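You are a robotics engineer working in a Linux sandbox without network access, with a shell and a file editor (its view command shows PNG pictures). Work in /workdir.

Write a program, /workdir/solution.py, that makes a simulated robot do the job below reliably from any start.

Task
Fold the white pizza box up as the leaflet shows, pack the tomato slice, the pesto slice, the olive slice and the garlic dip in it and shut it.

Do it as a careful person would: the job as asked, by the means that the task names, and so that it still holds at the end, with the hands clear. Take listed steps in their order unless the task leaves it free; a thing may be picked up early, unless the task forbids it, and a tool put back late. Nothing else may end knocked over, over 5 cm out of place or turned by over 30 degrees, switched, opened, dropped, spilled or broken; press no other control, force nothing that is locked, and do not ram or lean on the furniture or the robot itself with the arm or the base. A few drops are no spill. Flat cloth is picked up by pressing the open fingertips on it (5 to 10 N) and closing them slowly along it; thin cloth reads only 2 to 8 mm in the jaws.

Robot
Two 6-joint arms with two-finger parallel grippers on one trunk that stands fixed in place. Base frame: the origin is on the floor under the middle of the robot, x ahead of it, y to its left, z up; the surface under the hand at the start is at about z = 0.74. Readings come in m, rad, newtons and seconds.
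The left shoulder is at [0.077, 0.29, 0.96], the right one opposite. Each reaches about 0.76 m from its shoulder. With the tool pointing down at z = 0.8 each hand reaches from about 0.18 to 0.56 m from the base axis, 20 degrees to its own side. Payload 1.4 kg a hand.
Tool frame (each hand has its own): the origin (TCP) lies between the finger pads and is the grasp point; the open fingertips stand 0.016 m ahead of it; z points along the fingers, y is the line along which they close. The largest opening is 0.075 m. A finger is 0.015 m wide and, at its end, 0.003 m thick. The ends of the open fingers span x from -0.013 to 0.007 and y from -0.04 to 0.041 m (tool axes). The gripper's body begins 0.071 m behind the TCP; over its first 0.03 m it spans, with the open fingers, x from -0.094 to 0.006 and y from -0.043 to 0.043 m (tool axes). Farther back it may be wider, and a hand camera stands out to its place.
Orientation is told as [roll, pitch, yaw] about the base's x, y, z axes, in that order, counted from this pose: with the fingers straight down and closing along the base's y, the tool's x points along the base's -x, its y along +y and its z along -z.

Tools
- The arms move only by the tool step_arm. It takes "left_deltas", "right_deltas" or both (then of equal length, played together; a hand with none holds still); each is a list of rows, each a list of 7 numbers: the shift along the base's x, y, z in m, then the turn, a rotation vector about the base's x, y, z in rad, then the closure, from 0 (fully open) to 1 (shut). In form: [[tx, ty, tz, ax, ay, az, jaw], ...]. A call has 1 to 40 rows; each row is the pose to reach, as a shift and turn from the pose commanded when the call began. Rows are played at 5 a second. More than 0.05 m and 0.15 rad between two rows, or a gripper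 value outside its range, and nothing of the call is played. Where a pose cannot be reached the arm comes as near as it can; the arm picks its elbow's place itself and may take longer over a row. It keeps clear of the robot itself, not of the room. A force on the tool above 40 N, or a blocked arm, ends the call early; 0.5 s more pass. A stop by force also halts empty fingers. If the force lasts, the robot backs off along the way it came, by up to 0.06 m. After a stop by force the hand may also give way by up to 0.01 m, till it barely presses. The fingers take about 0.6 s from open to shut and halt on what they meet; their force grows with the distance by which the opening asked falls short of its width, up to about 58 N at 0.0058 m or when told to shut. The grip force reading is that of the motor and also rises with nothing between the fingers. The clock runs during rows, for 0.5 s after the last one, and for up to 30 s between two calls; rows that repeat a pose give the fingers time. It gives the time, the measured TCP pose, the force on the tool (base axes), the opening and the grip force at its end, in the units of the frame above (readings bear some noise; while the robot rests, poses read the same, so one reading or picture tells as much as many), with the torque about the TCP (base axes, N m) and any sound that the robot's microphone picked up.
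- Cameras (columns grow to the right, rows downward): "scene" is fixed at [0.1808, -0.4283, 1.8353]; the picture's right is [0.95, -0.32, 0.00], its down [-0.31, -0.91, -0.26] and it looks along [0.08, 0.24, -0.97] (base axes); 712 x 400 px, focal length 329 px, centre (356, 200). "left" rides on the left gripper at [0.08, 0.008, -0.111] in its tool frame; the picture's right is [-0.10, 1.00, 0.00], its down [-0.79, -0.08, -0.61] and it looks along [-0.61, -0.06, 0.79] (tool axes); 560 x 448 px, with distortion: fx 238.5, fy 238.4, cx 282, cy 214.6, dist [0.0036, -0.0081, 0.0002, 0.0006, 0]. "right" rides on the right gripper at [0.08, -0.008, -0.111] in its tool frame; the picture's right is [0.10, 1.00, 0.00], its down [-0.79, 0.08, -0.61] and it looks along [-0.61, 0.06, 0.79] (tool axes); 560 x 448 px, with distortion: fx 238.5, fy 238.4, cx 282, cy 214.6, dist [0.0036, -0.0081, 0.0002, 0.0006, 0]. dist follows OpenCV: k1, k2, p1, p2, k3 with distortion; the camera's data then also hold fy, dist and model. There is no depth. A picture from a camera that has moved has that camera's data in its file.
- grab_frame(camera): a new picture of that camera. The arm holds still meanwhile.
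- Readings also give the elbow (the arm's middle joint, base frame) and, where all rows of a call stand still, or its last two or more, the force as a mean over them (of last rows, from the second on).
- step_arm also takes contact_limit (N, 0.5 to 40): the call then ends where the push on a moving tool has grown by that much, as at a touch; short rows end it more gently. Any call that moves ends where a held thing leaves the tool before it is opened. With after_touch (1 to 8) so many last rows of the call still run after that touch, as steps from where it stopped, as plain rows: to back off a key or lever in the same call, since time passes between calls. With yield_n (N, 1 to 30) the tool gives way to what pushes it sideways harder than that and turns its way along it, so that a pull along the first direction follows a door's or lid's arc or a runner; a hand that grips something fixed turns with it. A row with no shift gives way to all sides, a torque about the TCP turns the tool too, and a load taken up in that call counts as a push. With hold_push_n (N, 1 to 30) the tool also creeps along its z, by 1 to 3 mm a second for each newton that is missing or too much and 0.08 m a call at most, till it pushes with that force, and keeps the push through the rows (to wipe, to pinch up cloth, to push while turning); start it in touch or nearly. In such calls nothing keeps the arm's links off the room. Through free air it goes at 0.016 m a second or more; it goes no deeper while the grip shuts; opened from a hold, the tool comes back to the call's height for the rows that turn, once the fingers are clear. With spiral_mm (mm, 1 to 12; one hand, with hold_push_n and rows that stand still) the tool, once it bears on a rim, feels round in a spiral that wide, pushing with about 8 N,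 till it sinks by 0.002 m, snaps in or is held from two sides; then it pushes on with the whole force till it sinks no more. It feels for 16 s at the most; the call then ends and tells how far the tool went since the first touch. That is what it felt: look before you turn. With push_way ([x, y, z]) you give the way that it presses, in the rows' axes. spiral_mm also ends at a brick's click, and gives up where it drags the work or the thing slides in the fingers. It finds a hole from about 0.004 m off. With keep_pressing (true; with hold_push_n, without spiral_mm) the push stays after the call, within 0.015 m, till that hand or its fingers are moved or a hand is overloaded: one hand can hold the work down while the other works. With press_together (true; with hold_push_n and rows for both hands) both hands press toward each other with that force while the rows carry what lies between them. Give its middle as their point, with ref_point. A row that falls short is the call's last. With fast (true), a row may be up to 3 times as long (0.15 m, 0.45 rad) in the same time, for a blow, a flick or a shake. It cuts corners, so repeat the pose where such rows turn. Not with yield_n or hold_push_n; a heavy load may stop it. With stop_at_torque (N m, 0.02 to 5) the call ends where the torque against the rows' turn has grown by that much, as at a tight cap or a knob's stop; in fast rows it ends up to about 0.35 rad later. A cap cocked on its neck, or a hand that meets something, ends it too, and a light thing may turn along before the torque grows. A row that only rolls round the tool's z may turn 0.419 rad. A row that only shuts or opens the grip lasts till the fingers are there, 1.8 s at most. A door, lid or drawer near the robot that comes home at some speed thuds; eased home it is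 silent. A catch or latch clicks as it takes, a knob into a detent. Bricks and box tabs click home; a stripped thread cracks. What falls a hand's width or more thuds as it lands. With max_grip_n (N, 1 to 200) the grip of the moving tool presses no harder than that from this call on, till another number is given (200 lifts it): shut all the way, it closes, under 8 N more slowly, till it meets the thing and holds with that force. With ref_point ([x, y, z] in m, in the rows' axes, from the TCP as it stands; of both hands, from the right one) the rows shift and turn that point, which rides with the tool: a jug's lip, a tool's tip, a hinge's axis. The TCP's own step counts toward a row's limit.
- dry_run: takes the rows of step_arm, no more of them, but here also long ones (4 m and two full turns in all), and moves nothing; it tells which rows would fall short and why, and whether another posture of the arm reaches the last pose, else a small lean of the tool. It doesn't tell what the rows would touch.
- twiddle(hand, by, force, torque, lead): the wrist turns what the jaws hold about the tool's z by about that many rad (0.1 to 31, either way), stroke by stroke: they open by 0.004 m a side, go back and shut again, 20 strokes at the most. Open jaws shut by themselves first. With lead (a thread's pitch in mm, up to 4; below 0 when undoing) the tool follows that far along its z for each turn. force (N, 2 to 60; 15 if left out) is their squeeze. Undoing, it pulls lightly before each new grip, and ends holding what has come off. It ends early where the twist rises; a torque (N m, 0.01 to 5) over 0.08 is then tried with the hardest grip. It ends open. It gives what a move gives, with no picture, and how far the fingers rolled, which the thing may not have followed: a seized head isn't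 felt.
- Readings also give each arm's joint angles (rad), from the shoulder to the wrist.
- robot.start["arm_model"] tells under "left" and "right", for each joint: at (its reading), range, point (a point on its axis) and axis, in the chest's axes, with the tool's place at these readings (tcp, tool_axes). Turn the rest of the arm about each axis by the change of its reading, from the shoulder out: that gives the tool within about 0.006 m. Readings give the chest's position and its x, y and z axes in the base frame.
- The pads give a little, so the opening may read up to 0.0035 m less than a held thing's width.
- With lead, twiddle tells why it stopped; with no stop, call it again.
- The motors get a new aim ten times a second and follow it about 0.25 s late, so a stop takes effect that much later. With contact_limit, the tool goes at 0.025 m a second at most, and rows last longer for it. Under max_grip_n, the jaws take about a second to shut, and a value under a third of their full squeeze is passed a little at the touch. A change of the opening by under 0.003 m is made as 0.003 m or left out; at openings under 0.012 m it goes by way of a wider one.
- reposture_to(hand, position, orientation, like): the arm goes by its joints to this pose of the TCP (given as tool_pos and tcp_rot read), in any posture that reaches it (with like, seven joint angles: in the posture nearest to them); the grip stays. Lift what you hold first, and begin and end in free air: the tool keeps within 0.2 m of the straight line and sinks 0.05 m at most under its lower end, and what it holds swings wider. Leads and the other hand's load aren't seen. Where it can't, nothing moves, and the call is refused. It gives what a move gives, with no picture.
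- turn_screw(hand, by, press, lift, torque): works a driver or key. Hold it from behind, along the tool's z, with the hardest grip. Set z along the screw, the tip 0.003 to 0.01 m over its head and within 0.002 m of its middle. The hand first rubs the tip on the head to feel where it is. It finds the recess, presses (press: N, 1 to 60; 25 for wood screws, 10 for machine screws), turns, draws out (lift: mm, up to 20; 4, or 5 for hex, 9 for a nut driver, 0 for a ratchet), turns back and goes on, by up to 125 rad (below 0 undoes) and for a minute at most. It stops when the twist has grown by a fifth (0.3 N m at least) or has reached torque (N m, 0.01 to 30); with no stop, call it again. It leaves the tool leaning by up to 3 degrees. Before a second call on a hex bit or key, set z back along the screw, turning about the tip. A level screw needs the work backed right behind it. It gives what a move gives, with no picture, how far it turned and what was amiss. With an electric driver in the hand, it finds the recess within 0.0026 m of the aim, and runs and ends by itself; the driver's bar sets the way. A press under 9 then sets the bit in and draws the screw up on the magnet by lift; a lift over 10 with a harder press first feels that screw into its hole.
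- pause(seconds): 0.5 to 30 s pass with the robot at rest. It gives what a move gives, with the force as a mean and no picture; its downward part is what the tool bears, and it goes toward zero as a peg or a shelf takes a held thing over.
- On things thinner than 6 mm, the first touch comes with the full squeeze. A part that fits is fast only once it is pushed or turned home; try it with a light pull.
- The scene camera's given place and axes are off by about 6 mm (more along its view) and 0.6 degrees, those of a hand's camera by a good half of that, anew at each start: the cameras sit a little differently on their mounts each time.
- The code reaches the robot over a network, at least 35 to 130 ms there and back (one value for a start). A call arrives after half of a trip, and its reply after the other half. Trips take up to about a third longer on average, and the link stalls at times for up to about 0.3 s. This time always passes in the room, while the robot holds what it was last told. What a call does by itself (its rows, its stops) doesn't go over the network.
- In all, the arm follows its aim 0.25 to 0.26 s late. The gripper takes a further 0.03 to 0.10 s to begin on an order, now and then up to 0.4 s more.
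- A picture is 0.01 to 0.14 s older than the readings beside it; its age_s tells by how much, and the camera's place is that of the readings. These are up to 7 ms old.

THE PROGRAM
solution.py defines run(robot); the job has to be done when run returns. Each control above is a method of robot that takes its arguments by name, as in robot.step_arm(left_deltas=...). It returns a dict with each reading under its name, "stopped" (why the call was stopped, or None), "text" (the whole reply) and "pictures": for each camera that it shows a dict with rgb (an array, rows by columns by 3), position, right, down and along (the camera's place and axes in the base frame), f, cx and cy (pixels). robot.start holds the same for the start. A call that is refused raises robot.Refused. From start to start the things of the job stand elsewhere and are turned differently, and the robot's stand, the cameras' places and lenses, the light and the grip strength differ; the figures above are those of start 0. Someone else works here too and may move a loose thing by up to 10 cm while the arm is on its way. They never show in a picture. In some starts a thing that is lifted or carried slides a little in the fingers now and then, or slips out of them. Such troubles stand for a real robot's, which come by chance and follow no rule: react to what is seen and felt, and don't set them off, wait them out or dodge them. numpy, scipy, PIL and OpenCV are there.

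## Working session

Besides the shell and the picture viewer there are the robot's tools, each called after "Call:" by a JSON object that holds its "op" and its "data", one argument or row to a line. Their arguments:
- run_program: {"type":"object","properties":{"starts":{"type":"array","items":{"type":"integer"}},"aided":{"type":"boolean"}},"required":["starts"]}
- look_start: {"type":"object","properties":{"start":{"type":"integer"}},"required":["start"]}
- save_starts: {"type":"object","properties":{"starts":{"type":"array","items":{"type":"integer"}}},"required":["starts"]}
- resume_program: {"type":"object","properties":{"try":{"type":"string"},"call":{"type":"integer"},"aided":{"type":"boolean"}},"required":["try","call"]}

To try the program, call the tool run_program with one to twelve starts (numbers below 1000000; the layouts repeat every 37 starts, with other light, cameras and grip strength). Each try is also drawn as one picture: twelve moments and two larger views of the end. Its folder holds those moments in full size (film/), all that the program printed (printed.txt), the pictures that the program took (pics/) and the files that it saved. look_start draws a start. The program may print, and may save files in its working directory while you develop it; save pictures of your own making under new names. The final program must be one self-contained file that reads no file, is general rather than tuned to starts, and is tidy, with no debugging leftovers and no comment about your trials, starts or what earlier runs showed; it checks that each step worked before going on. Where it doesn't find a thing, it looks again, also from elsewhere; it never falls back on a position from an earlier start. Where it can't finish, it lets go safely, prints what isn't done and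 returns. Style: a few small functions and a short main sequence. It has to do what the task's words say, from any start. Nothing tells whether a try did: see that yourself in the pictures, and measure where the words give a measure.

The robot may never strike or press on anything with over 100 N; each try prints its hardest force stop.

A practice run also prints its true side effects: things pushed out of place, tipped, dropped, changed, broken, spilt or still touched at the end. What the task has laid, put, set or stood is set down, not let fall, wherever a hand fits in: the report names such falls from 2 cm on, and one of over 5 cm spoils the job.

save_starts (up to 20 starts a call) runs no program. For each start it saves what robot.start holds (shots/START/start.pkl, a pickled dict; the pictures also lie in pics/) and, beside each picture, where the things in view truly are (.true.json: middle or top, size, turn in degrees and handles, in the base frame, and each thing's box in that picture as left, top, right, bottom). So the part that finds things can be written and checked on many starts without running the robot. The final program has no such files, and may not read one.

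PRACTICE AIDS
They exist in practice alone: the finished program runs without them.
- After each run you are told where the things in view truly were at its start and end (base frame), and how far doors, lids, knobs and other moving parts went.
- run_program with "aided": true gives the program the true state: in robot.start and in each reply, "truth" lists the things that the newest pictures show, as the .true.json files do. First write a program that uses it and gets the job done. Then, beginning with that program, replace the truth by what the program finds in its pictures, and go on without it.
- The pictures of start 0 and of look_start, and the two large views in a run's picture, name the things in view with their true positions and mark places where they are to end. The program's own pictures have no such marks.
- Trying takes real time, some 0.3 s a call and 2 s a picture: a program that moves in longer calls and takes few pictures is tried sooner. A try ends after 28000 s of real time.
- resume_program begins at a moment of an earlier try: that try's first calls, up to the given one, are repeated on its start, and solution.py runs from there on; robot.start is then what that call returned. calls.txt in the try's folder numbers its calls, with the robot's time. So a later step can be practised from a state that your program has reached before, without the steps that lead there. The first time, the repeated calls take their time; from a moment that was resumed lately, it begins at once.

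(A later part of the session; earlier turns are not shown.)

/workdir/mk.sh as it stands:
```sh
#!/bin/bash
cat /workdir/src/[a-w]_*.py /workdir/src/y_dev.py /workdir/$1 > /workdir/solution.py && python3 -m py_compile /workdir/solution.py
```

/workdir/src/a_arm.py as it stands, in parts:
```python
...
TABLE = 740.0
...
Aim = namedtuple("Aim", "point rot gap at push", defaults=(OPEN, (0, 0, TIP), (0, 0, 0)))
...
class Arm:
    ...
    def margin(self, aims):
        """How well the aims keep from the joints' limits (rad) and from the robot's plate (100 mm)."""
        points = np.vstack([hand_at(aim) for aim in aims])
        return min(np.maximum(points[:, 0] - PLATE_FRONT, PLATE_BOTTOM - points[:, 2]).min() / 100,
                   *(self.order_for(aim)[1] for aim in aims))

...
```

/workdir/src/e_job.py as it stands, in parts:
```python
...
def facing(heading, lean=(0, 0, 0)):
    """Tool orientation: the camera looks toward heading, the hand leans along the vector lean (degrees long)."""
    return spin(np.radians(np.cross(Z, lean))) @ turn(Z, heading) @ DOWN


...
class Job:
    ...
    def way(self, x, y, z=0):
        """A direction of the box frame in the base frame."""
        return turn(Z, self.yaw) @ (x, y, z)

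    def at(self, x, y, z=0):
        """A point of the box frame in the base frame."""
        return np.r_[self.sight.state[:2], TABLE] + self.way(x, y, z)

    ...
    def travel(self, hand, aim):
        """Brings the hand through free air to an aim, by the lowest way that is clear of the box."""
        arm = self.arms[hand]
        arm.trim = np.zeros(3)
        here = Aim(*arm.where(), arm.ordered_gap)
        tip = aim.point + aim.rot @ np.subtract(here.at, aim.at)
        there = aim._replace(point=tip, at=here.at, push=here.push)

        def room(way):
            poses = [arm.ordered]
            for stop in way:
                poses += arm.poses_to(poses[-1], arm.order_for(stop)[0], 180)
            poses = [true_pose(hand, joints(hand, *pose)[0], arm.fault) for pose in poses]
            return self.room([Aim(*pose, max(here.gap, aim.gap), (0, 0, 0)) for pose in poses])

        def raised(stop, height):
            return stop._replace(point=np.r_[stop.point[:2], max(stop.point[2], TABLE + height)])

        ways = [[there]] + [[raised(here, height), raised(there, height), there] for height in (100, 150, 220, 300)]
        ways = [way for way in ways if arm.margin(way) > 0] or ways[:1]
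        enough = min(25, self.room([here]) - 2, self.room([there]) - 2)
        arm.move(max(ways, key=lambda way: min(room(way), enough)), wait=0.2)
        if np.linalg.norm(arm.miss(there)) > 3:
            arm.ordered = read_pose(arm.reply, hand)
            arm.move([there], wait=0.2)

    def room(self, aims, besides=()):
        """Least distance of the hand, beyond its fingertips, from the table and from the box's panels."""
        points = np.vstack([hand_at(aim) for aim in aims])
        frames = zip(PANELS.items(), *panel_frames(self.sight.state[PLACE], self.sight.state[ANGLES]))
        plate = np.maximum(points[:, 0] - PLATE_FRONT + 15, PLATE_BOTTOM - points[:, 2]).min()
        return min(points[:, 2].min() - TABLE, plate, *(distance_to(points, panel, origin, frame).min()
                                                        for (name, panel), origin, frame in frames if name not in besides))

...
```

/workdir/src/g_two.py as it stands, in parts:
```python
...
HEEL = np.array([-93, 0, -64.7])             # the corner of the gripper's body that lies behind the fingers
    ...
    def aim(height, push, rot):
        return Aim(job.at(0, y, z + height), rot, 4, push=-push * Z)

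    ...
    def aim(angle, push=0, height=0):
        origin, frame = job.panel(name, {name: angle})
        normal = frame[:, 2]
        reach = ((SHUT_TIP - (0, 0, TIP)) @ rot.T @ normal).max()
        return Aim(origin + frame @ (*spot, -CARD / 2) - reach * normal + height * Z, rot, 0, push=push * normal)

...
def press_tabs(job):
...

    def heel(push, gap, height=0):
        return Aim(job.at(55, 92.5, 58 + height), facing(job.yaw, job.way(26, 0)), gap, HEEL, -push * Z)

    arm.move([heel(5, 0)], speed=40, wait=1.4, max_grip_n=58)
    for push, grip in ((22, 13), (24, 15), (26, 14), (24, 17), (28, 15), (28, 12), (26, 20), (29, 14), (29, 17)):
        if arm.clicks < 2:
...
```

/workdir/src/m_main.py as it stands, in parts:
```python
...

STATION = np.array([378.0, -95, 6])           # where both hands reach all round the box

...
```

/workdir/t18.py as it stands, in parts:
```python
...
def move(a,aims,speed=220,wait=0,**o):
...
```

```bash
cd /workdir; python3 - <<'E'
import re
def sub(f,a,b):
    s=open(f).read(); assert a in s,(f,a); open(f,'w').write(s.replace(a,b))
sub('src/e_job.py','''        def raised(stop, height):
            return stop._replace(point=np.r_[stop.point[:2], max(stop.point[2], TABLE + height)])

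        ways = [[there]] + [[raised(here, height), raised(there, height), there] for height in (100, 150, 220, 300)]
''','''        def raised(stop, height, ahead=0):
            return stop._replace(point=np.maximum(stop.point, (ahead, -np.inf, TABLE + height)))

        ways = [[there]] + [[raised(here, height), raised(there, height), there] for height in (100, 150, 220, 300)]
        ways += [[raised(here, height), raised(here, height, ahead), raised(there, height, ahead), raised(there, height), there]
                 for height in (100, 150, 220) for ahead in (320, 370)]
''')
sub('src/e_job.py','''        arm.move(max(ways, key=lambda way: min(room(way), enough)), wait=0.2)
''','''        arm.move(next((way for way in ways if room(way) >= enough), None) or max(ways, key=room), wait=0.2)
''')
sub('src/g_two.py','''    def heel(push, gap, height=0):
        return Aim(job.at(55, 92.5, 58 + height), facing(job.yaw, job.way(26, 0)), gap, HEEL, -push * Z)

''','''    def heel(push, gap, height=0):
        aims = [Aim(job.at(55, 92.5, 58 + height), facing(job.yaw, job.way(lean, 0)), gap, HEEL, -push * Z) for lean in range(26, 18, -1)]
        return max(aims, key=lambda aim: min(arm.margin([aim._replace(push=-29 * Z), aim._replace(push=0 * Z)]), 0.03))

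''')
sub('src/m_main.py','[378.0, -95, 6]','[386.0, -92, 2]')
E
./mk.sh x0.py; time python3 t18.py '(0,4,14,19,5,6)' 1
```

```text
0 shut_lid 20s; 4 shut_lid 17s; 5 shut_lid 17s; 6 shut_lid 18s; 14 shut_lid 19s; 19 shut_lid 17s; 
fold_front_earnear apart 15 fold_ear<fold_front_ear:1093 box [391. -99.   4.] tip [-56.  64.  35.] q [-47.  34. 109.  14. -17.  34.]
fold_front_earnear ml 3 travel<<lambda>:810 box [379. -99.   5.] tip [-120.  129.   81.] q [-52.  10. 133.  13. -16.  30.]
roll_front ml 2 roll_over<roll_front:1159 box [390. -92.  -0.] tip [-58.  85.  25.] q [-39.  74.  44.  87. -19. -38.]
fold_back_ears apart 34 fold_ear<fold_back_ears:1091 box [393. -91.   4.] tip [ 57. -65.  36.] q [ 14.  42.  97.  37.  31. -81.]
packgarlic d plate -2 travel<snap:810 box [383. -94.   5.] tip [-42. 350.  68.] q [ -2.  -1. 147.  22. -26.  52.]
shut_lid apart 31 travel<rest:810 box [386. -84.   1.] tip [-92. 415. 200.] q [  5.   2. 110.  73.  -0.   2.]
real	1m48.850s
user	1m46.967s
sys	0m0.127s
```

Call:
{"op": "run_program", "data": {
  "starts": [3,12,0],
  "aided": true
}}

```text
start 3: the program ran to its end; ended at 1218 s after 420 calls; force stops 1, the hardest at 48 N; side effects: none; picture: runs/065_start3/film.png
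truly, at the start (base frame, m): white pizza box middle [0.371, -0.167, 0.741], turned 173.0 degrees; tomato slice middle [0.384, 0.117, 0.749], turned 44.0 degrees; white pizza box inside top [0.371, -0.169, 0.743], turned 173.0 degrees; pesto slice middle [0.499, 0.233, 0.749], turned 179.0 degrees; olive slice middle [0.355, 0.332, 0.749], turned -27.0 degrees; garlic dip middle [0.623, 0.24, 0.751], turned -133.0 degrees; white pizza box right front ear middle [0.268, -0.032, 0.741], turned to -0.0 degrees (shut 90.0, open 0.0); white pizza box right side middle [0.254, -0.153, 0.741], turned to -0.0 degrees (shut 90.0, open 0.0); white pizza box front wall middle [0.386, -0.045, 0.741], turned to -0.0 degrees (shut 90.0, open 0.0); white pizza box wall top middle [0.389, -0.015, 0.741], turned to -0.0 degrees (shut 90.0, open 0.0); white pizza box inner wall middle [0.393, 0.014, 0.741], turned to -0.0 degrees (shut 90.0, open 0.0); white pizza box right back ear middle [0.24, -0.275, 0.741], turned to 0.0 degrees (shut 90.0, open 0.0); white pizza box left front ear middle [0.503, -0.06, 0.741], turned to -0.0 degrees (shut 90.0, open 0.0); white pizza box back wall middle [0.357, -0.29, 0.741], turned to -0.0 degrees (shut 90.0, open 0.0); white pizza box left side middle [0.489, -0.181, 0.741], turned to 0.0 degrees (shut 90.0, open 0.0); white pizza box left back ear middle [0.474, -0.303, 0.741], turned to 0.0 degrees (shut 90.0, open 0.0)
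truly, at the end (base frame, m): white pizza box middle [0.388, -0.097, 0.741], turned -178.0 degrees; tomato slice middle [0.385, 0.257, 0.749], turned 13.0 degrees; white pizza box inside top [0.388, -0.098, 0.743], turned -178.0 degrees; pesto slice middle [0.465, 0.254, 0.749], turned -168.0 degrees; olive slice middle [0.307, 0.257, 0.749], turned -167.0 degrees; garlic dip middle [0.623, 0.24, 0.751], turned -133.0 degrees; white pizza box right lid wing middle [0.287, -0.344, 0.742], turned to 0.0 degrees (shut 90.0, open 0.0); white pizza box lid flap middle [0.398, -0.451, 0.742], turned to 0.0 degrees (shut 90.0, open 0.0); white pizza box lid middle [0.395, -0.338, 0.742], turned to -0.1 degrees (shut 90.0, open 0.0); white pizza box right back ear middle [0.295, -0.222, 0.768], turned to -6.4 degrees (shut 90.0, open 0.0); white pizza box back wall middle [0.392, -0.22, 0.742], turned to 0.1 degrees (shut 90.0, open 0.0); white pizza box left lid wing middle [0.503, -0.338, 0.742], turned to 0.0 degrees (shut 90.0, open 0.0); white pizza box left back ear middle [0.486, -0.216, 0.768], turned to -0.3 degrees (shut 90.0, open 0.0); white pizza box inner wall middle [0.383, 0.084, 0.752], turned to 21.9 degrees (shut 90.0, open 0.0); white pizza box right side middle [0.295, -0.099, 0.768], turned to 86.1 degrees (shut 90.0, open 0.0); white pizza box wall top middle [0.384, 0.056, 0.742], turned to 1.7 degrees (shut 90.0, open 0.0)
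truly, parts that move: white pizza box right front ear turns from 90 (shut) to 0 (open) degrees: -0 at the start, -21.4 to 51.5 on the way, 25.9 at the end; white pizza box right side turns from 90 (shut) to 0 (open) degrees: -0 at the start, -0 to 145.6 on the way, 86.1 at the end; white pizza box front wall turns from 90 (shut) to 0 (open) degrees: -0 at the start, -0.2 to 0.3 on the way, -0 at the end; white pizza box wall top turns from 90 (shut) to 0 (open) degrees: -0 at the start, -0.1 to 14.8 on the way, 1.7 at the end; white pizza box inner wall turns from 90 (shut) to 0 (open) degrees: -0 at the start, -0 to 46.2 on the way, 21.9 at the end; white pizza box right back ear turns from 90 (shut) to 0 (open) degrees: 0 at the start, -21.7 to 0.2 on the way, -6.4 at the end; white pizza box left front ear turns from 90 (shut) to 0 (open) degrees: -0 at the start, -15 to 54.9 on the way, 29.7 at the end; white pizza box back wall turns from 90 (shut) to 0 (open) degrees: -0 at the start, -0.1 to 0.2 on the way, 0.1 at the end
=========================================================================================================================================================================================================================================================================================================================================================================================================================================================================================================================================================================================================================================================================================================================================================================================================================================================================================================================================================================================================================================================================================================================================================================================================================================================================================================================================================================================================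==========================================================================================================================================================================================================================================================================================================================================================================================================================================================================================================================================================================================================================================================================================================================================================================================================================================================================================================================================================================================================================================================================================================================================================================================

start 12: the program ran to its end; ended at 1380 s after 487 calls; force stops 2, the hardest at 40 N; side effects: none; picture: runs/065_start12/film.png
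truly, at the start (base frame, m): white pizza box middle [0.491, -0.165, 0.741], turned 173.0 degrees; tomato slice middle [0.349, 0.11, 0.749], turned 122.0 degrees; white pizza box inside top [0.491, -0.167, 0.743], turned 173.0 degrees; pesto slice middle [0.313, 0.307, 0.749], turned 21.0 degrees; olive slice middle [0.508, 0.21, 0.749], turned 3.0 degrees; garlic dip middle [0.507, 0.345, 0.751], turned 65.0 degrees; white pizza box right side middle [0.374, -0.152, 0.741], turned to 0.0 degrees (shut 90.0, open 0.0); white pizza box right front ear middle [0.388, -0.03, 0.741], turned to -0.0 degrees (shut 90.0, open 0.0); white pizza box right back ear middle [0.36, -0.274, 0.741], turned to 0.0 degrees (shut 90.0, open 0.0); white pizza box front wall middle [0.506, -0.043, 0.741], turned to -0.0 degrees (shut 90.0, open 0.0); white pizza box wall top middle [0.509, -0.013, 0.741], turned to -0.0 degrees (shut 90.0, open 0.0); white pizza box inner wall middle [0.512, 0.016, 0.741], turned to -0.0 degrees (shut 90.0, open 0.0); white pizza box back wall middle [0.477, -0.288, 0.741], turned to -0.0 degrees (shut 90.0, open 0.0); white pizza box right lid wing middle [0.356, -0.396, 0.741], turned to 0.0 degrees (shut 90.0, open 0.0); white pizza box left side middle [0.609, -0.179, 0.741], turned to 0.0 degrees (shut 90.0, open 0.0); white pizza box left front ear middle [0.623, -0.057, 0.741], turned to -0.0 degrees (shut 90.0, open 0.0)
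truly, at the end (base frame, m): white pizza box middle [0.379, -0.098, 0.742], turned -175.0 degrees; tomato slice middle [0.393, 0.248, 0.749], turned 12.0 degrees; white pizza box inside top [0.379, -0.1, 0.743], turned -175.0 degrees; pesto slice middle [0.313, 0.248, 0.749], turned 12.0 degrees; olive slice middle [0.551, 0.246, 0.749], turned 11.0 degrees; garlic dip middle [0.47, 0.248, 0.751], turned 46.0 degrees; white pizza box right lid wing middle [0.293, -0.352, 0.742], turned to 0.1 degrees (shut 90.0, open 0.0); white pizza box lid middle [0.401, -0.338, 0.742], turned to -0.2 degrees (shut 90.0, open 0.0); white pizza box lid flap middle [0.411, -0.451, 0.742], turned to 0.0 degrees (shut 90.0, open 0.0); white pizza box right back ear middle [0.293, -0.229, 0.768], turned to -7.2 degrees (shut 90.0, open 0.0); white pizza box back wall middle [0.39, -0.221, 0.742], turned to 0.2 degrees (shut 90.0, open 0.0); white pizza box left lid wing middle [0.508, -0.332, 0.742], turned to 0.0 degrees (shut 90.0, open 0.0); white pizza box inner wall middle [0.363, 0.082, 0.751], turned to 13.1 degrees (shut 90.0, open 0.0); white pizza box left back ear middle [0.484, -0.212, 0.768], turned to 0.2 degrees (shut 90.0, open 0.0); white pizza box right side middle [0.286, -0.106, 0.768], turned to 86.0 degrees (shut 90.0, open 0.0); white pizza box wall top middle [0.366, 0.054, 0.742], turned to 6.5 degrees (shut 90.0, open 0.0)
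truly, parts that move: white pizza box right side turns from 90 (shut) to 0 (open) degrees: 0 at the start, 0 to 146.1 on the way, 86 at the end; white pizza box right front ear turns from 90 (shut) to 0 (open) degrees: -0 at the start, -22.5 to 142.1 on the way, 80.3 at the end; white pizza box right back ear turns from 90 (shut) to 0 (open) degrees: 0 at the start, -22.8 to 0.5 on the way, -7.2 at the end; white pizza box front wall turns from 90 (shut) to 0 (open) degrees: -0 at the start, -0.1 to 0.3 on the way, -0 at the end; white pizza box wall top turns from 90 (shut) to 0 (open) degrees: -0 at the start, -0 to 21.1 on the way, 6.5 at the end; white pizza box inner wall turns from 90 (shut) to 0 (open) degrees: -0 at the start, -0 to 31.7 on the way, 13.1 at the end; white pizza box back wall turns from 90 (shut) to 0 (open) degrees: -0 at the start, -0.1 to 0.5 on the way, 0.2 at the end; white pizza box right lid wing turns from 90 (shut) to 0 (open) degrees: 0 at the start, 0 to 0.1 on the way, 0.1 at the end
===================================================================================================================================================================================================================================================================================================================================================================================================================================================================================================================================================================================================================================================================================================================================================================================================================================================================================================================================================================================================================================================================================================================================================================================================================================================================================================================================================================================================================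================================================================================================================================================================================================================================================================================================================================================================================================================================================================================================================================================================================================================================================================================================================================================================================================================================================================================================================================================================================================================================================================================================================================================================================

start 0: the program ran to its end; ended at 1323 s after 457 calls; force stops 2, the hardest at 43 N; side effects: order slice3 broken; picture: runs/065_start0/film.png
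truly, at the start (base frame, m): white pizza box middle [0.356, -0.254, 0.741], turned 155.0 degrees; tomato slice middle [0.229, 0.033, 0.749], turned -2.0 degrees; white pizza box inside top [0.355, -0.255, 0.743], turned 155.0 degrees; pesto slice middle [0.22, 0.25, 0.749], turned 89.0 degrees; olive slice middle [0.483, 0.071, 0.749], turned -144.0 degrees; garlic dip middle [0.345, 0.232, 0.751], turned -24.0 degrees; white pizza box right front ear middle [0.3, -0.093, 0.741], turned to -0.0 degrees (shut 90.0, open 0.0); white pizza box right side middle [0.249, -0.205, 0.741], turned to 0.0 degrees (shut 90.0, open 0.0); white pizza box front wall middle [0.407, -0.142, 0.741], turned to -0.0 degrees (shut 90.0, open 0.0); white pizza box wall top middle [0.42, -0.115, 0.741], turned to -0.0 degrees (shut 90.0, open 0.0); white pizza box inner wall middle [0.432, -0.088, 0.741], turned to -0.0 degrees (shut 90.0, open 0.0); white pizza box right back ear middle [0.197, -0.316, 0.741], turned to 0.0 degrees (shut 90.0, open 0.0); white pizza box back wall middle [0.304, -0.366, 0.741], turned to -0.0 degrees (shut 90.0, open 0.0); white pizza box left front ear middle [0.514, -0.192, 0.741], turned to -0.0 degrees (shut 90.0, open 0.0); white pizza box left side middle [0.463, -0.303, 0.741], turned to 0.0 degrees (shut 90.0, open 0.0); white pizza box left back ear middle [0.412, -0.415, 0.741], turned to 0.0 degrees (shut 90.0, open 0.0)
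truly, at the end (base frame, m): white pizza box middle [0.385, -0.094, 0.741], turned -177.0 degrees; tomato slice middle [0.549, 0.252, 0.749], turned 12.0 degrees; white pizza box inside top [0.386, -0.096, 0.743], turned -177.0 degrees; pesto slice middle [0.22, 0.25, 0.749], turned 89.0 degrees; olive slice middle [0.473, 0.249, 0.747], turned -167.0 degrees; garlic dip middle [0.345, 0.232, 0.751], turned -24.0 degrees; white pizza box right lid wing middle [0.29, -0.344, 0.742], turned to 0.1 degrees (shut 90.0, open 0.0); white pizza box lid flap middle [0.403, -0.448, 0.742], turned to 0.0 degrees (shut 90.0, open 0.0); white pizza box lid middle [0.397, -0.335, 0.742], turned to -0.2 degrees (shut 90.0, open 0.0); white pizza box right back ear middle [0.294, -0.221, 0.768], turned to -7.7 degrees (shut 90.0, open 0.0); white pizza box back wall middle [0.392, -0.217, 0.742], turned to 0.1 degrees (shut 90.0, open 0.0); white pizza box left lid wing middle [0.505, -0.333, 0.742], turned to 0.2 degrees (shut 90.0, open 0.0); white pizza box inner wall middle [0.376, 0.087, 0.75], turned to 10.4 degrees (shut 90.0, open 0.0); white pizza box left back ear middle [0.486, -0.212, 0.768], turned to 0.3 degrees (shut 90.0, open 0.0); white pizza box wall top middle [0.378, 0.059, 0.742], turned to 6.3 degrees (shut 90.0, open 0.0); white pizza box right side middle [0.292, -0.099, 0.768], turned to 85.1 degrees (shut 90.0, open 0.0)
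truly, parts that move: white pizza box right front ear turns from 90 (shut) to 0 (open) degrees: -0 at the start, -23.6 to 139.9 on the way, 79.2 at the end; white pizza box right side turns from 90 (shut) to 0 (open) degrees: 0 at the start, 0 to 146.4 on the way, 85.1 at the end; white pizza box front wall turns from 90 (shut) to 0 (open) degrees: -0 at the start, -0.1 to 0.4 on the way, -0 at the end; white pizza box wall top turns from 90 (shut) to 0 (open) degrees: -0 at the start, -0.1 to 21.2 on the way, 6.3 at the end; white pizza box inner wall turns from 90 (shut) to 0 (open) degrees: -0 at the start, -0.1 to 19.1 on the way, 10.4 at the end; white pizza box right back ear turns from 90 (shut) to 0 (open) degrees: 0 at the start, -23.9 to 0.5 on the way, -7.7 at the end; white pizza box back wall turns from 90 (shut) to 0 (open) degrees: -0 at the start, -0.1 to 0.3 on the way, 0.1 at the end; white pizza box left front ear turns from 90 (shut) to 0 (open) degrees: -0 at the start, -10.5 to 49.4 on the way, 26.2 at the end
======================================================================================================================================================================================================================================================================================================================================================================================================================================================================================================================================================================================================================================================================================================================================================================================================================================================================================================================================================================================================================================================================================================================================================================================================================================================================================================================================================================================================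=============================================================================================================================================================================================================================================================================================================================================================================================================================================================================================================================================================================================================================================================================================================================================================================================================================================================================================================================================================================================================================================================================================================================================================================================
```

```bash
cd /workdir; for s in 3 12 0; do echo "### $s"; grep -v '^=====' runs/065_start$s/printed.txt | cut -c1-260; done
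```

```text
### 3
pes 0.14 moved [ 1.9 -3.7] err [ 2.  -4.7] (15, 0, 0) gap 43/3
oli 0.18 moved [-1.5 -0.5] err [-0.  -1.8] (15, 0, 0) gap 43/3
tom 0.13 moved [-1.1 -1.3] err [ 1.4 -3.2] (15, 0, 0) gap 43/3
== clear call 58 t 148
far side -0 (0, -1, 0) lev -0.5 gap 67/68 top 39 is 41 -> 14 | 15 g75/0 F-1,-1,2 box371,-167,-7 
far side 14 (0, -1, 0) lev -1.7 gap 69/68 top 67 is 63 -> 33 | 33 g75/0 F-1,-1,1 box369,-167,-7 
far side 33 (0, -1, 0) lev -0.7 gap 68/68 top 93 is 98 -> 56 | 55 g75/0 F3,-2,-1 box367,-167,-6 
far side 56 (0, -1, 0) lev -1.1 gap 65/69 top 155 is 143 {see 109 r 255/357 [ 0.3 -1.4 -0.2] far front ear 0-7} -> 85 | 85 g75/0 F1,-1,-1 box362,-166,-6 
== creasefarsid call 109 t 278
drag [22.7  0.   0. ] level -0.3 [ 384.  -164.7   -7.1] | g75/0 F1,0,1 box383,-165,-7 
near side -0 (0, 1, 0) lev -0.6 gap 71/68 top 41 is 0 -> -0 | 0 g73/0 F1,0,-1 box383,-165,-7 
near side -0 (0, 1, 0) lev -0.2 gap 66/68 top 38 is 14 -> 14 | 14 g75/0 F1,0,0 box388,-166,-7 
near side 14 (0, 1, 0) lev -0.6 gap 67/68 top 64 is 56 -> 31 | 29 g75/0 F0,0,1 box398,-167,-8 
near side 31 (0, 1, 0) lev -0.6 gap 68/68 top 90 is 90 -> 51 | 50 g75/0 F-2,-1,0 box402,-167,-8 
near side 51 (25, 1, 0) lev -0.5 gap 65/69 top 155 is 140 {see 184 r 302/449 [ 0.2 -0.3 -0.2] near back ear -0-7} -> 82 | 83 g75/0 F2,0,1 box413,-167,-9 
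{see 186 r 119/149 [ 0.  -0.4 -0.2] near back ear -0-7} near side 82 (0, 1, -20) lev -0.4 gap 55/59 top 155 is 146 -> 88 | 86 g75/0 F0,0,0 box419,-168,-10 
== creasenearsi call 197 t 498
shifted [388.4 -92.    2.1] | g73/0 F-2,1,-1 box388,-90,2 
wall top 0 (20, 1, -10) lev -0.5 gap 67/68 top 37 is 15 -> 5 | 6 g75/0 F1,1,0 box388,-90,2 
wall top 5 (20, 1, -10) lev -1.7 gap 69/68 top 52 is 12 -> 22 | 22 g75/0 F1,0,0 box388,-90,2 
== creasewallto call 234 t 591
far front ear miss [-5.5 41.3 -0.4] | 55 90 g24/6 F-3,15,16 box389,-99,2 
[! 243  9 (left hand): LEFT] {see 249 r 203/271 [-0.7 -0.6  0.2] far front ear 30+65} -> 95 | 30 85 g74/0 F-3,-1,-1 box389,-93,2 
== fold_front_earfar call 249 t 645
near front ear miss [-0.9 45.5 -1.3] | 52 91 g28/6 F3,19,25 box390,-101,1 
[! 258  8 (left hand): LEFT] {see 266 r 247/374 [-0.1  0.5 -0.2] far front ear 30+64 near front ear 28+64} -> 92 | 28 87 g75/0 F-1,-1,0 box391,-100,1 
== fold_front_earnear call 266 t 704
{see 268 r 100/144 [-0.2  0.3 -0.2] far front ear 30+65 near front ear 28+64} hold -0.2 {see 273 l 190/310 [-0.2  0.1 -0.3] far front ear 30+64 near front ear 28+64} [! 274  8 (left hand): the force on the tool passed its limit at 48 N ]   22 13 clicks 0 | -0 
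  24 15 clicks 0 | 0 2 22 g0/4 F1,0,4 box390,-99,1 
  26 14 clicks 0 | 0 2 22 g0/10 F-1,1,5 box390,-99,1 
  24 17 clicks 0 | -0 2 22 g0/11 F1,0,4 box390,-99,1 
  28 15 clicks 0 | 0 2 22 g0/10 F4,-1,6 box390,-99,1 
  28 12 clicks 0 | 0 2 22 g0/3 F4,-1,7 box390,-99,1 
  26 20 clicks 0 | 0 2 22 g0/7 F4,0,6 box389,-99,1 
  29 14 clicks 0 | 0 2 22 g0/10 F5,-1,8 box389,-98,1 
  29 17 clicks 0 | 0 2 22 g0/16 F2,0,8 box389,-98,2 
{see 302 r 130/262 [-0.2 -0.8 -0.8] front wall 0+49 wall top 2+14 inner wall 22+38 far front ear 30+65 near front ear 28+64} -> [49, 16, 60] | 0 2 22 g75/0 F1,0,0 box389,-97,2 
MISHAP the front wall's tabs do not lock | g75/0 F1,0,0 box389,-97,2 
{see 307 r 281/481 [ 0.8 -1.3 -0.8] front wall 0+49 wall top 2+14 inner wall 22+38 far front ear 30+65 near front ear 28+64} {see 309 r 72/152 [ 0.8 -1.2 -0.9] front wall 0+49 wall top 2+14 far front ear 30+65 near front ear 28+65} hold 1.2 {see 314 l 109/261 
  24 15 clicks 0 | -0 2 22 g0/3 F0,0,1 box389,-97,2 
  26 14 clicks 0 | -0 2 22 g0/1 F1,0,1 box389,-97,2 
  24 17 clicks 0 | -0 2 22 g0/10 F0,0,0 box389,-97,2 
  28 15 clicks 0 | -0 2 22 g0/2 F-1,0,-1 box389,-97,2 
  28 12 clicks 0 | -0 2 22 g0/10 F0,2,4 box389,-97,2 
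  26 20 clicks 0 | -0 2 22 g0/30 F0,0,0 box389,-97,2 
  29 14 clicks 0 | -0 2 22 g0/14 F2,-1,2 box389,-97,2 
  29 17 clicks 0 | -0 2 22 g0/8 F0,2,6 box389,-97,2 
{see 341 r 128/260 [-0.8 -0.3 -0.7] front wall -0+50 wall top 2+14 inner wall 22+38 far front ear 30+65 near front ear 28+65} -> [50, 16, 60] | -0 2 22 g75/0 F-1,-1,0 box389,-97,2 
MISHAP the front wall's tabs do not lock | g75/0 F-1,-1,0 box389,-97,2 
{see 346 r 287/487 [ 0.5 -1.4 -0.9] front wall -0+50 wall top 2+14 inner wall 22+37 far front ear 30+65 near front ear 28+65} {see 348 r 73/152 [ 0.5 -1.3 -0.9] front wall -0+50 wall top 2+14 far front ear 30+65 near front ear 28+65} hold 1.2 {see 353 l 108/26
  24 15 clicks 0 | 0 2 22 g0/0 F0,0,1 box388,-97,2 
  26 14 clicks 0 | -0 2 22 g0/9 F0,0,2 box388,-97,2 
  24 17 clicks 0 | -0 2 22 g0/3 F-1,1,1 box388,-97,2 
  28 15 clicks 0 | -0 2 22 g0/10 F0,0,3 box388,-97,2 
  28 12 clicks 0 | -0 2 22 g0/11 F4,-1,4 box388,-97,2 
  26 20 clicks 0 | -0 2 22 g0/18 F1,0,1 box388,-97,2 
  29 14 clicks 0 | -0 2 22 g0/0 F4,-1,4 box388,-97,2 
  29 17 clicks 0 | -0 2 22 g0/10 F0,3,3 box388,-97,2 
{see 380 r 128/261 [ 0.4 -0.5 -0.7] front wall -0+50 wall top 2+14 inner wall 22+38 far front ear 30+65 near front ear 28+65} -> [50, 16, 60] | -0 2 22 g75/0 F-1,-1,0 box388,-97,2 
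MISHAP the front wall's tabs do not lock | g75/0 F-1,-1,0 box388,-97,2 
{see 385 r 287/484 [ 1.  -0.6 -0.7] front wall -0+50 wall top 2+14 inner wall 22+38 far front ear 30+65 near front ear 28+65} {see 387 r 73/152 [ 1.  -0.5 -0.7] front wall -0+50 wall top 2+14 far front ear 30+65 near front ear 28+65} hold 0.1 {see 392 l 110/26
  24 15 clicks 0 | -0 2 22 g0/11 F-2,1,-1 box388,-97,2 
  26 14 clicks 0 | -0 2 22 g0/10 F0,0,3 box388,-97,2 
  24 17 clicks 0 | -0 2 22 g0/6 F0,-1,0 box388,-97,2 
  28 15 clicks 0 | -0 2 22 g0/5 F2,-1,5 box388,-97,2 
  28 12 clicks 0 | -0 2 22 g0/11 F-2,1,3 box388,-97,2 
  26 20 clicks 0 | -0 2 22 g0/22 F-1,2,2 box388,-97,2 
  29 14 clicks 0 | -0 2 22 g0/10 F1,0,3 box388,-97,2 
  29 17 clicks 0 | -0 2 22 g0/2 F0,1,5 box388,-97,2 
{see 419 r 122/259 [ 0.   0.1 -0.7] front wall -0+46 wall top 2+15 inner wall 22+39 far front ear 30+65 near front ear 26+67} -> [46, 17, 61] | -0 2 22 g75/0 F-1,0,0 box388,-97,2 
MISHAP the front wall's tabs do not lock | g75/0 F-1,0,0 box388,-97,2 
Not finished: the front wall's tabs do not lock
### 12
oli 0.19 moved [ 1.6 -0.3] err [-2.4  4.3] (15, 0, 0) gap 44/3
gar 0.42 moved [ 5.2 -2.5] err [-1.5  1.3] (15, 0, 0) gap 50/6
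pes 0.08 moved [ 4.2 -3.2] err [-3.1  3.8] (15, 0, 0) gap 44/2
tom 0.10 moved [-2.2  0.3] err [-4.3  4.5] (15, 0, 0) gap 43/4
== clear call 77 t 196
drag [-77.3   0.    0. ] level -1.5 [ 441.1 -159.2   -4.5] | g75/0 F-2,-2,0 box444,-163,-5 
drag [-31.1   0.    0. ] level -1.2 [ 425.9 -158.6   -4. ] | g75/0 F-2,-1,1 box428,-162,-4 
far side -0 (0, 1, 0) lev -0.5 gap 68/68 top 39 is 0 -> -0 | 0 g75/0 F-1,-1,1 box428,-162,-4 
far side -0 (0, 1, 0) lev -1.4 gap 68/68 top 39 is 2 -> 2 | 2 g75/0 F-2,-1,1 box428,-162,-4 
far side 2 (0, 1, 0) lev -0.1 gap 68/67 [! 132  8 (right hand): the force on the tool passed its limit at 40 N ] top 42 is 15 -> 14 | 15 g75/0 F-1,0,0 box424,-163,-4 
far side 14 (0, 1, 0) lev -0.2 gap 65/68 top 64 is 58 -> 29 | 30 g74/0 F1,0,-1 box417,-163,-4 
far side 29 (0, -1, 0) lev -0.2 gap 64/68 top 83 is 90 -> 50 | 50 g75/0 F-2,-1,0 box415,-163,-4 
far side 50 (0, -1, 0) lev -0.1 gap 65/69 top 155 is 141 -> 84 | 83 g75/0 F-2,1,0 box411,-163,-4 
== creasefarsid call 178 t 451
near side -0 (0, 1, 0) lev 0.2 gap 68/68 top 40 is 0 -> -0 | 0 g73/0 F1,-1,0 box413,-162,-4 
near side -0 (0, 1, 0) lev 0.3 gap 67/68 top 39 is 2 -> 3 | 2 g75/0 F0,0,0 box413,-162,-4 
near side 3 (0, 1, 0) lev -0.6 gap 68/67 top 42 is 41 -> 16 | 16 g75/0 F2,0,0 box412,-162,-4 
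near side 16 (0, 1, 0) lev -0.5 gap 68/68 top 68 is 63 -> 35 | 34 g73/0 F-2,0,0 box415,-163,-4 
near side 35 (0, 1, -10) lev -0.8 gap 64/68 [! 237  22 (right hand): LEFT] top 149 is 115 -> 70 | 68 g74/0 F1,0,0 box430,-171,-9 
near side 70 (0, 1, -20) lev -0.6 gap 65/69 [! 249  21 (right hand): LEFT] top 155 is 121 {see 255 r 254/352 [-3.7  3.   1. ] near front ear 0-8 near back ear 0-7} -> 78 | 77 g75/0 F1,1,1 box448,-177,-11 
{see 257 r 127/157 [-3.7  3.1  1. ] near front ear 0-8 near back ear 0-7} near side 78 (0, 1, -30) lev -0.4 gap 58/62 top 155 is 146 -> 87 | 87 g74/0 F2,-1,1 box450,-178,-11 
== creasenearsi call 268 t 656
shifted [387.8 -92.7   2.2] | g75/0 F0,-1,0 box391,-95,2 
wall top 0 (20, 1, -10) lev -0.6 gap 67/68 top 37 is 18 -> 5 | 4 g75/0 F-2,0,-2 box391,-94,2 
wall top 5 (20, 1, -10) lev -1.1 gap 68/68 top 51 is 21 -> 18 | 13 g75/0 F2,0,0 box391,-97,2 
== creasewallto call 304 t 751
far front ear miss [-0.8 38.9 -5. ] | 46 90 g23/5 F-2,14,11 box390,-107,2 
[! 312  9 (left hand): LEFT] {see 318 r 193/291 [-4.4  3.5  0.4] far front ear 25+68} -> 93 | 25 83 g75/0 F-2,-1,-1 box390,-99,2 
== fold_front_earfar call 318 t 803
near front ear miss [-2.7 -0.3  0.2] | 142 90 g0/0 F-1,1,0 box391,-104,1 
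{see 333 r 285/395 [-3.2  2.9  0.5] far front ear 25+68} -> 81 | 80 87 g75/0 F-1,-1,0 box391,-103,1 
== fold_front_earnear call 333 t 860
{see 335 r 116/162 [-3.3  2.7  0.5] far front ear 25+68} hold -0.3 {see 340 l 166/302 [-3.1  2.6  0.3] far front ear 25+68} [! 341  8 (left hand): the force on the tool passed its limit at 40 N ]   22 13 clicks 0 | 0 6 13 g2/30 F5,-1,6 box385,-100,3 
  24 15 clicks 0 | 0 6 13 g2/27 F3,-1,4 box384,-100,3 
  26 14 clicks 0 | 0 6 13 g2/22 F1,2,6 box384,-100,3 
  24 17 clicks 0 | 0 6 13 g3/18 F0,0,5 box384,-100,3 
  28 15 clicks 0 | 0 6 13 g2/25 F3,1,7 box384,-99,3 
  28 12 clicks 0 | 0 6 13 g2/22 F2,2,6 box384,-99,4 
  26 20 clicks 0 | 0 6 13 g2/23 F4,-1,5 box383,-99,4 
  29 14 clicks 0 | 0 6 13 g3/18 F5,-1,8 box383,-98,4 
  29 17 clicks 0 | 0 6 13 g3/17 F3,1,8 box382,-98,4 
   seek right 83/277 -> 137/277 [-10.4   4.9   3.1]
{see 369 r 0/1 [-4.6  2.6  0.4] front wall 0+46 wall top 6+13 inner wall 13+51 far front ear 25+68} -> [46, 20, 64] | 0 6 13 g75/0 F-1,-2,0 box382,-98,4 
MISHAP the front wall's tabs do not lock | g75/0 F-1,-2,0 box382,-98,4 
{see 374 r 257/458 [-4.5  2.4  0.8] front wall 0+46 wall top 6+13 inner wall 13+51 far front ear 25+68} {see 376 r 84/165 [-4.4  2.3  0.7] front wall 0+46 wall top 6+13 far front ear 25+68} hold -0.1 {see 381 l 102/259 [-4.2  2.2  0.6] front wall 0+46 wall top
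  24 15 clicks 0 | -0 6 13 g3/18 F2,2,6 box382,-98,4 
  26 14 clicks 0 | -0 6 13 g3/18 F4,2,8 box382,-98,4 
  24 17 clicks 0 | -0 6 13 g3/19 F3,-1,5 box381,-98,4 
  28 15 clicks 0 | -0 6 13 g3/18 F2,1,7 box381,-98,4 
  28 12 clicks 0 | -0 6 13 g2/30 F6,-1,8 box381,-98,4 
  26 20 clicks 0 | -0 6 13 g2/28 F1,0,3 box381,-98,4 
  29 14 clicks 0 | -0 6 13 g3/18 F4,2,8 box381,-98,4 
  29 17 clicks 0 | -0 6 13 g3/17 F1,0,6 box381,-98,4 
{see 408 r 139/305 [-4.8  2.4  0.8] front wall -0+46 wall top 6+12 inner wall 13+50 far front ear 24+68} -> [46, 19, 63] | -0 6 13 g75/0 F0,-1,0 box381,-98,4 
MISHAP the front wall's tabs do not lock | g75/0 F0,-1,0 box381,-98,4 
{see 413 r 266/522 [-4.9  2.9  1.1] front wall -0+47 wall top 6+12 far front ear 24+68} {see 415 r 86/167 [-4.8  2.9  1. ] front wall -0+47 wall top 6+13 far front ear 24+68} hold 0.4 {see 420 l 101/258 [-4.6  2.9  1. ] front wall 0+47 wall top 6+13 inner wall
  24 15 clicks 0 | 0 6 13 g2/28 F4,-1,6 box380,-99,5 
  26 14 clicks 0 | 0 6 13 g3/18 F1,2,7 box380,-99,5 
  24 17 clicks 0 | 0 6 13 g2/30 F4,0,8 box380,-99,5 
  28 15 clicks 0 | -0 6 13 g3/18 F5,-1,7 box380,-99,5 
  28 12 clicks 0 | -0 6 13 g2/28 F2,0,8 box380,-99,5 
  26 20 clicks 0 | -0 6 13 g2/24 F-1,1,1 box380,-98,5 
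  29 14 clicks 0 | -0 6 13 g2/24 F5,-1,6 box380,-98,5 
  29 17 clicks 0 | -0 6 13 g3/16 F3,0,7 box380,-98,5 
{see 447 r 143/305 [-3.6  2.5  0.2] front wall -0+45 wall top 6+13 inner wall 13+50 far front ear 24+68} -> [45, 20, 63] | -0 6 13 g75/0 F-1,-1,-1 box380,-98,5 
MISHAP the front wall's tabs do not lock | g75/0 F-1,-1,-1 box380,-98,5 
{see 452 r 282/457 [-2.   2.1  0.1] front wall -0+46 wall top 6+13 inner wall 13+50 far front ear 24+68} {see 454 r 87/170 [-2.   2.1  0.1] front wall -0+46 wall top 6+13 far front ear 24+68} hold 0.4 {see 459 l 101/242 [-2.   2.1  0. ] front wall 0+46 wall to
  24 15 clicks 0 | 0 6 13 g2/25 F2,1,7 box380,-98,5 
  26 14 clicks 0 | 0 6 13 g3/18 F4,0,8 box380,-98,5 
  24 17 clicks 0 | 0 6 13 g3/18 F1,1,6 box380,-98,5 
  28 15 clicks 0 | 0 6 13 g2/24 F4,-1,7 box379,-98,5 
  28 12 clicks 0 | 0 6 13 g2/29 F6,-1,6 box379,-98,5 
  26 20 clicks 0 | 0 6 13 g2/26 F4,0,8 box379,-98,5 
  29 14 clicks 0 | -0 6 13 g3/15 F6,0,7 box379,-98,5 
  29 17 clicks 0 | -0 6 13 g3/17 F3,2,8 box379,-98,5 
{see 486 r 138/304 [-3.5  2.3  0.5] front wall -0+46 wall top 6+13 inner wall 13+50 far front ear 24+69} -> [46, 19, 63] | -0 6 13 g73/0 F-1,-3,-1 box379,-98,5 
MISHAP the front wall's tabs do not lock | g73/0 F-1,-3,-1 box379,-98,5 
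Not finished: the front wall's tabs do not lock
### 0
oli 0.20 moved [-1.1  0.5] err [-4.3  0.6] (15, 0, 0) gap 19/4
oli 0.17 moved [-3.1  2.6] err [-5.9  3.2] (15, 0, 0) gap 43/4
slid [50.6 48.4  0. ] [ 49.2  46.4 179. ] | g12/0 F1,-1,0 box356,-254,-25 
tom 0.11 moved [1.3 0.2] err [-3.7 -1.2] (15, 0, 0) gap 42/5
== clear call 68 t 172
drag [30.2  0.   0. ] level -0.7 [ 371.  -252.3  -25.1] | g75/0 F-2,0,0 box371,-255,-25 
far side -0 (0, -1, 0) lev 0.2 gap 66/68 top 38 is 5 -> 5 | 5 g75/0 F-1,-1,0 box367,-253,-25 
far side 5 (0, -1, 0) lev -0.4 gap 68/68 top 55 is 19 -> 19 | 19 g75/0 F2,1,-1 box363,-252,-25 
far side 19 (0, -1, 0) lev -0.0 gap 67/68 top 70 is 64 -> 35 | 34 g74/0 F0,0,0 box358,-250,-24 
far side 35 (0, -1, 0) lev -0.2 gap 64/68 [! 125  11 (right hand): the force on the tool passed its limit at 40 N ] top 149 is 72    seek right 106/341 -> 232/291 [-26.3   8.8   2.6]
-> 52 | 48 g75/0 F1,0,0 box334,-243,-22 
far side 52 (0, -1, 0) lev -1.0 gap 63/69 top 155 is 141 -> 84 | 83 g74/0 F0,-1,0 box332,-242,-21 
== creasefarsid call 144 t 354
drag [52.7  0.   0. ] level 0.2 [ 376.6 -240.2  -22.3] | g74/0 F1,0,0 box376,-242,-23 
near side -0 (0, 1, 0) lev -1.0 gap 67/68 top 39 is 13 -> 13 | 13 g75/0 F2,-2,0 box379,-243,-23 
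near side 13 (0, 1, 0) lev -0.1 gap 68/68 top 64 is 57 -> 31 | 30 g75/0 F1,1,0 box385,-246,-24 
near side 31 (0, 1, 0) lev -0.9 gap 69/68 top 90 is 92 -> 52 | 51 g75/0 F-1,0,-2 box385,-247,-24 
near side 52 (0, 1, 0) lev -0.4 gap 65/69 top 155 is 142 {see 206 r 309/479 [1.8 1.3 0.3] near back ear 0-8} -> 83 | 84 g75/0 F2,1,0 box389,-249,-24 
{see 208 r 92/128 [1.7 1.3 0.3] near back ear 0-8} near side 83 (0, 1, 0) lev -0.6 gap 54/58 top 155 is 146 -> 86 | 87 g75/0 F2,-1,-1 box395,-252,-25 
== creasenearsi call 219 t 560
shifted [386.5 -96.1   2.2] | g75/0 F0,0,0 box387,-97,2 
wall top 0 (0, 1, -10) lev -0.6 gap 68/68 top 37 is 21 -> 5 | 3 g74/0 F1,0,0 box387,-97,2 
wall top 5 (0, 1, -10) lev -0.5 gap 68/68 top 52 is 6 -> 15 | 10 g75/0 F3,0,-1 box387,-101,2 
== creasewallto call 255 t 659
far front ear miss [-4.6 41.4 -3.6] | 49 90 g23/6 F-3,16,13 box384,-109,2 
[! 263  9 (left hand): LEFT] {see 270 r 167/284 [-1.3  2.8  0.3] far front ear 27+66} -> 93 | 27 84 g75/0 F-2,0,0 box384,-103,2 
== fold_front_earfar call 270 t 710
{see 272 r 69/119 [-1.2  2.7  0.5] far front ear 27+66} near front ear miss [-3.7  1.2 -0.4] | 140 90 g0/28 F0,0,1 box385,-107,2 
{see 284 r 274/385 [-1.4  2.7  0.3] far front ear 27+66} -> 80 | 79 87 g74/0 F-2,-2,-1 box385,-107,2 
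== fold_front_earnear call 284 t 766
{see 286 r 65/104 [-1.3  2.6  0.2] far front ear 27+66} {see 293 r 248/381 [-0.7  1.8  0.9] far front ear 26+67} shifted [388.3 -97.2   2.9] | g75/0 F1,-1,1 box389,-99,2 
{see 295 r 112/158 [-0.8  1.8  1. ] far front ear 26+67} hold 0.6 {see 300 l 173/302 [-0.6  1.7  0.9] far front ear 26+67} [! 301  8 (left hand): the force on the tool passed its limit at 43 N ]   22 13 clicks 0 | 0 6 10 g3/13 F4,-2,4 box385,-97,4 
  24 15 clicks 0 | 0 6 10 g2/30 F3,0,6 box385,-96,4 
  26 14 clicks 0 | 0 6 10 g2/18 F4,-1,6 box385,-95,3 
  24 17 clicks 0 | 0 6 10 g2/19 F5,2,6 box385,-95,4 
  28 15 clicks 0 | 0 6 10 g2/27 F1,2,5 box385,-95,4 
  28 12 clicks 0 | 0 6 10 g3/14 F4,-1,6 box385,-95,4 
  26 20 clicks 0 | 0 6 10 g2/24 F2,1,7 box384,-95,4 
  29 14 clicks 0 | 0 6 10 g3/14 F3,-1,6 box383,-94,4 
  29 17 clicks 0 | 0 6 10 g2/29 F4,1,8 box382,-94,5 
{see 329 r 147/344 [0.5 0.5 0. ] front wall -0+48 wall top 6+13 inner wall 10+53 far front ear 26+67} -> [48, 19, 63] | -0 6 10 g75/0 F-2,-2,-1 box382,-94,5 
MISHAP the front wall's tabs do not lock | g75/0 F-2,-2,-1 box382,-94,5 
{see 334 r 270/459 [-1.7  0.8  0.5] front wall -0+49 wall top 6+13 inner wall 10+53 far front ear 26+67} {see 336 r 53/103 [-1.7  0.8  0.5] front wall -0+49 wall top 6+13 inner wall 10+53 far front ear 26+67} {see 343 r 205/384 [-0.6 -0.6  0.4] front wall 0+49
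{see 345 r 80/159 [-0.6 -0.2  0.4] front wall 0+49 wall top 6+13 far front ear 26+67} hold 1.1 {see 350 l 109/239 [-0.8 -0.2  0.4] front wall 0+50 wall top 6+13 inner wall 10+52 far front ear 26+67}   22 13 clicks 0 | 0 6 10 g3/14 F3,3,6 box387,-94,2 
  24 15 clicks 0 | 0 6 10 g2/20 F5,-2,6 box387,-94,2 
  26 14 clicks 0 | 0 6 10 g2/24 F2,2,8 box387,-94,2 
  24 17 clicks 0 | 0 6 10 g2/19 F4,-1,6 box387,-94,2 
  28 15 clicks 0 | 0 6 10 g2/20 F5,2,9 box387,-94,2 
  28 12 clicks 0 | -0 6 10 g3/14 F0,2,3 box387,-94,2 
  26 20 clicks 0 | -0 6 10 g2/23 F4,2,8 box387,-94,2 
  29 14 clicks 0 | -0 6 10 g3/11 F3,2,6 box387,-94,2 
  29 17 clicks 0 | -0 6 10 g3/19 F8,0,9 box387,-94,2 
{see 377 r 150/348 [-0.7  1.9  0.9] front wall -0+44 wall top 6+13 inner wall 10+54 far front ear 26+67} -> [44, 20, 64] | -0 6 10 g75/0 F-2,-2,-2 box387,-94,2 
MISHAP the front wall's tabs do not lock | g75/0 F-2,-2,-2 box387,-94,2 
{see 382 r 278/487 [-1.7  1.2  1.2] front wall -0+46 wall top 6+13 inner wall 10+53 far front ear 26+67} {see 384 r 70/149 [-1.6  1.1  1.1] front wall -0+46 wall top 6+13 far front ear 26+67} hold 1.2 {see 389 l 99/258 [-1.5  1.1  1. ] front wall 0+45 wall top
  24 15 clicks 0 | 0 6 10 g2/25 F5,-2,6 box387,-94,2 
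  26 14 clicks 0 | 0 6 10 g3/14 F6,-2,6 box387,-94,2 
  24 17 clicks 0 | 0 6 10 g2/31 F1,1,7 box387,-94,2 
  28 15 clicks 0 | 0 6 10 g2/20 F7,-1,8 box387,-94,2 
  28 12 clicks 0 | -0 6 10 g2/31 F4,2,9 box386,-94,2 
  26 20 clicks 0 | -0 6 10 g2/31 F2,1,7 box386,-94,3 
  29 14 clicks 0 | -0 6 10 g2/30 F4,-1,6 box386,-94,3 
  29 17 clicks 0 | -0 6 10 g2/22 F4,1,9 box386,-94,3 
   seek right 113/317 -> 122/323 [-0.2  0.7 -0.2]
{see 417 r 113/317 [-0.7  1.7 -0.2] front wall -0+52 wall top 6+24 inner wall 10+65 far front ear 26+67} -> [52, 30, 75] | -0 6 10 g75/0 F-3,-3,0 box386,-94,3 
MISHAP the front wall's tabs do not lock | g75/0 F-3,-3,0 box386,-94,3 
{see 422 r 259/497 [-2.9  1.3  0.3] front wall -0+52 wall top 6+24 inner wall 10+65 far front ear 26+67} {see 424 r 70/171 [-2.7  1.1  0.2] front wall -0+52 wall top 6+24 far front ear 26+67} hold 0.6 {see 429 l 111/256 [-2.5  1.   0.2] front wall 0+51 wall to
  24 15 clicks 0 | 0 6 10 g3/12 F4,-1,6 box386,-94,3 
  26 14 clicks 0 | 0 6 10 g2/28 F2,-1,4 box386,-94,3 
  24 17 clicks 0 | 0 6 10 g2/19 F4,-1,7 box386,-94,3 
  28 15 clicks 0 | 0 6 10 g2/28 F5,-1,8 box386,-94,3 
  28 12 clicks 0 | 0 6 10 g3/14 F2,2,8 box386,-94,3 
  26 20 clicks 0 | 0 6 10 g2/30 F2,1,7 box386,-94,3 
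  29 14 clicks 0 | 0 6 10 g3/15 F1,1,4 box386,-94,3 
  29 17 clicks 0 | -0 6 10 g2/19 F3,2,9 box385,-94,3 
{see 456 r 146/343 [0.  2.3 0.3] front wall -0+45 wall top 6+13 inner wall 10+54 far front ear 26+67} -> [45, 19, 64] | -0 6 10 g72/0 F-2,-1,-1 box385,-94,3 
MISHAP the front wall's tabs do not lock | g72/0 F-2,-1,-1 box385,-94,3 
Not finished: the front wall's tabs do not lock
```

```bash
cd /workdir; ls runs/065_start0/pics | head -40 | tr '\n' ' '; sed -n 28,50p runs/065_start0/calls.txt | cut -c1-200; cat mont.py
```

```text
000_left.json 000_left.png 000_right.json 000_right.png 000_scene.json 000_scene.png 002_left.json 002_left.png 003_right.json 003_right.png 004_scene.json 004_scene.png 009_right.json 009_right.png 012_right.json 012_right.png 016_right.json 016_right.png 020_right.json 020_right.png 023_right.json 023_right.png 028_left.json 028_left.png 030_left.json 030_left.png 034_left.json 034_left.png 037_left.json 037_left.png 040_left.json 040_left.png 044_left.json 044_left.png 047_left.json 047_left.png 050_left.json 050_left.png 053_left.json 053_left.png 28 72.6 s step_arm
29 72.7 s grab_frame
30 79.6 s step_arm
31 81.3 s step_arm
32 81.3 s grab_frame
33 85.9 s step_arm
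34 86.0 s grab_frame
35 92.4 s step_arm
36 92.4 s grab_frame
37 97.8 s step_arm
38 97.8 s grab_frame
39 102.2 s step_arm
40 102.2 s grab_frame
41 104.0 s step_arm
42 111.9 s step_arm
43 113.7 s step_arm
44 115.4 s step_arm
45 115.5 s grab_frame
46 117.2 s step_arm
47 117.2 s grab_frame
48 119.0 s step_arm
49 123.3 s step_arm
50 126.2 s step_arm
import sys,cv2,numpy as np
out=sys.argv[1]; cols=int(sys.argv[2]); sc=float(sys.argv[3]); fs=sys.argv[4:]
ims=[]
for f in fs:
    im=cv2.imread(f); im=cv2.resize(im,None,fx=sc,fy=sc,interpolation=cv2.INTER_CUBIC if sc>1 else cv2.INTER_AREA)
    cv2.putText(im,f.split('/')[-1],(3,14),0,0.5,(0,0,255),1); ims.append(im)
H=max(i.shape[0] for i in ims);W=max(i.shape[1] for i in ims)
rows=(len(ims)+cols-1)//cols
M=np.zeros((rows*H,cols*W,3),np.uint8)
for k,i in enumerate(ims): M[k//cols*H:k//cols*H+i.shape[0],k%cols*W:k%cols*W+i.shape[1]]=i
cv2.imwrite(out,M)
```

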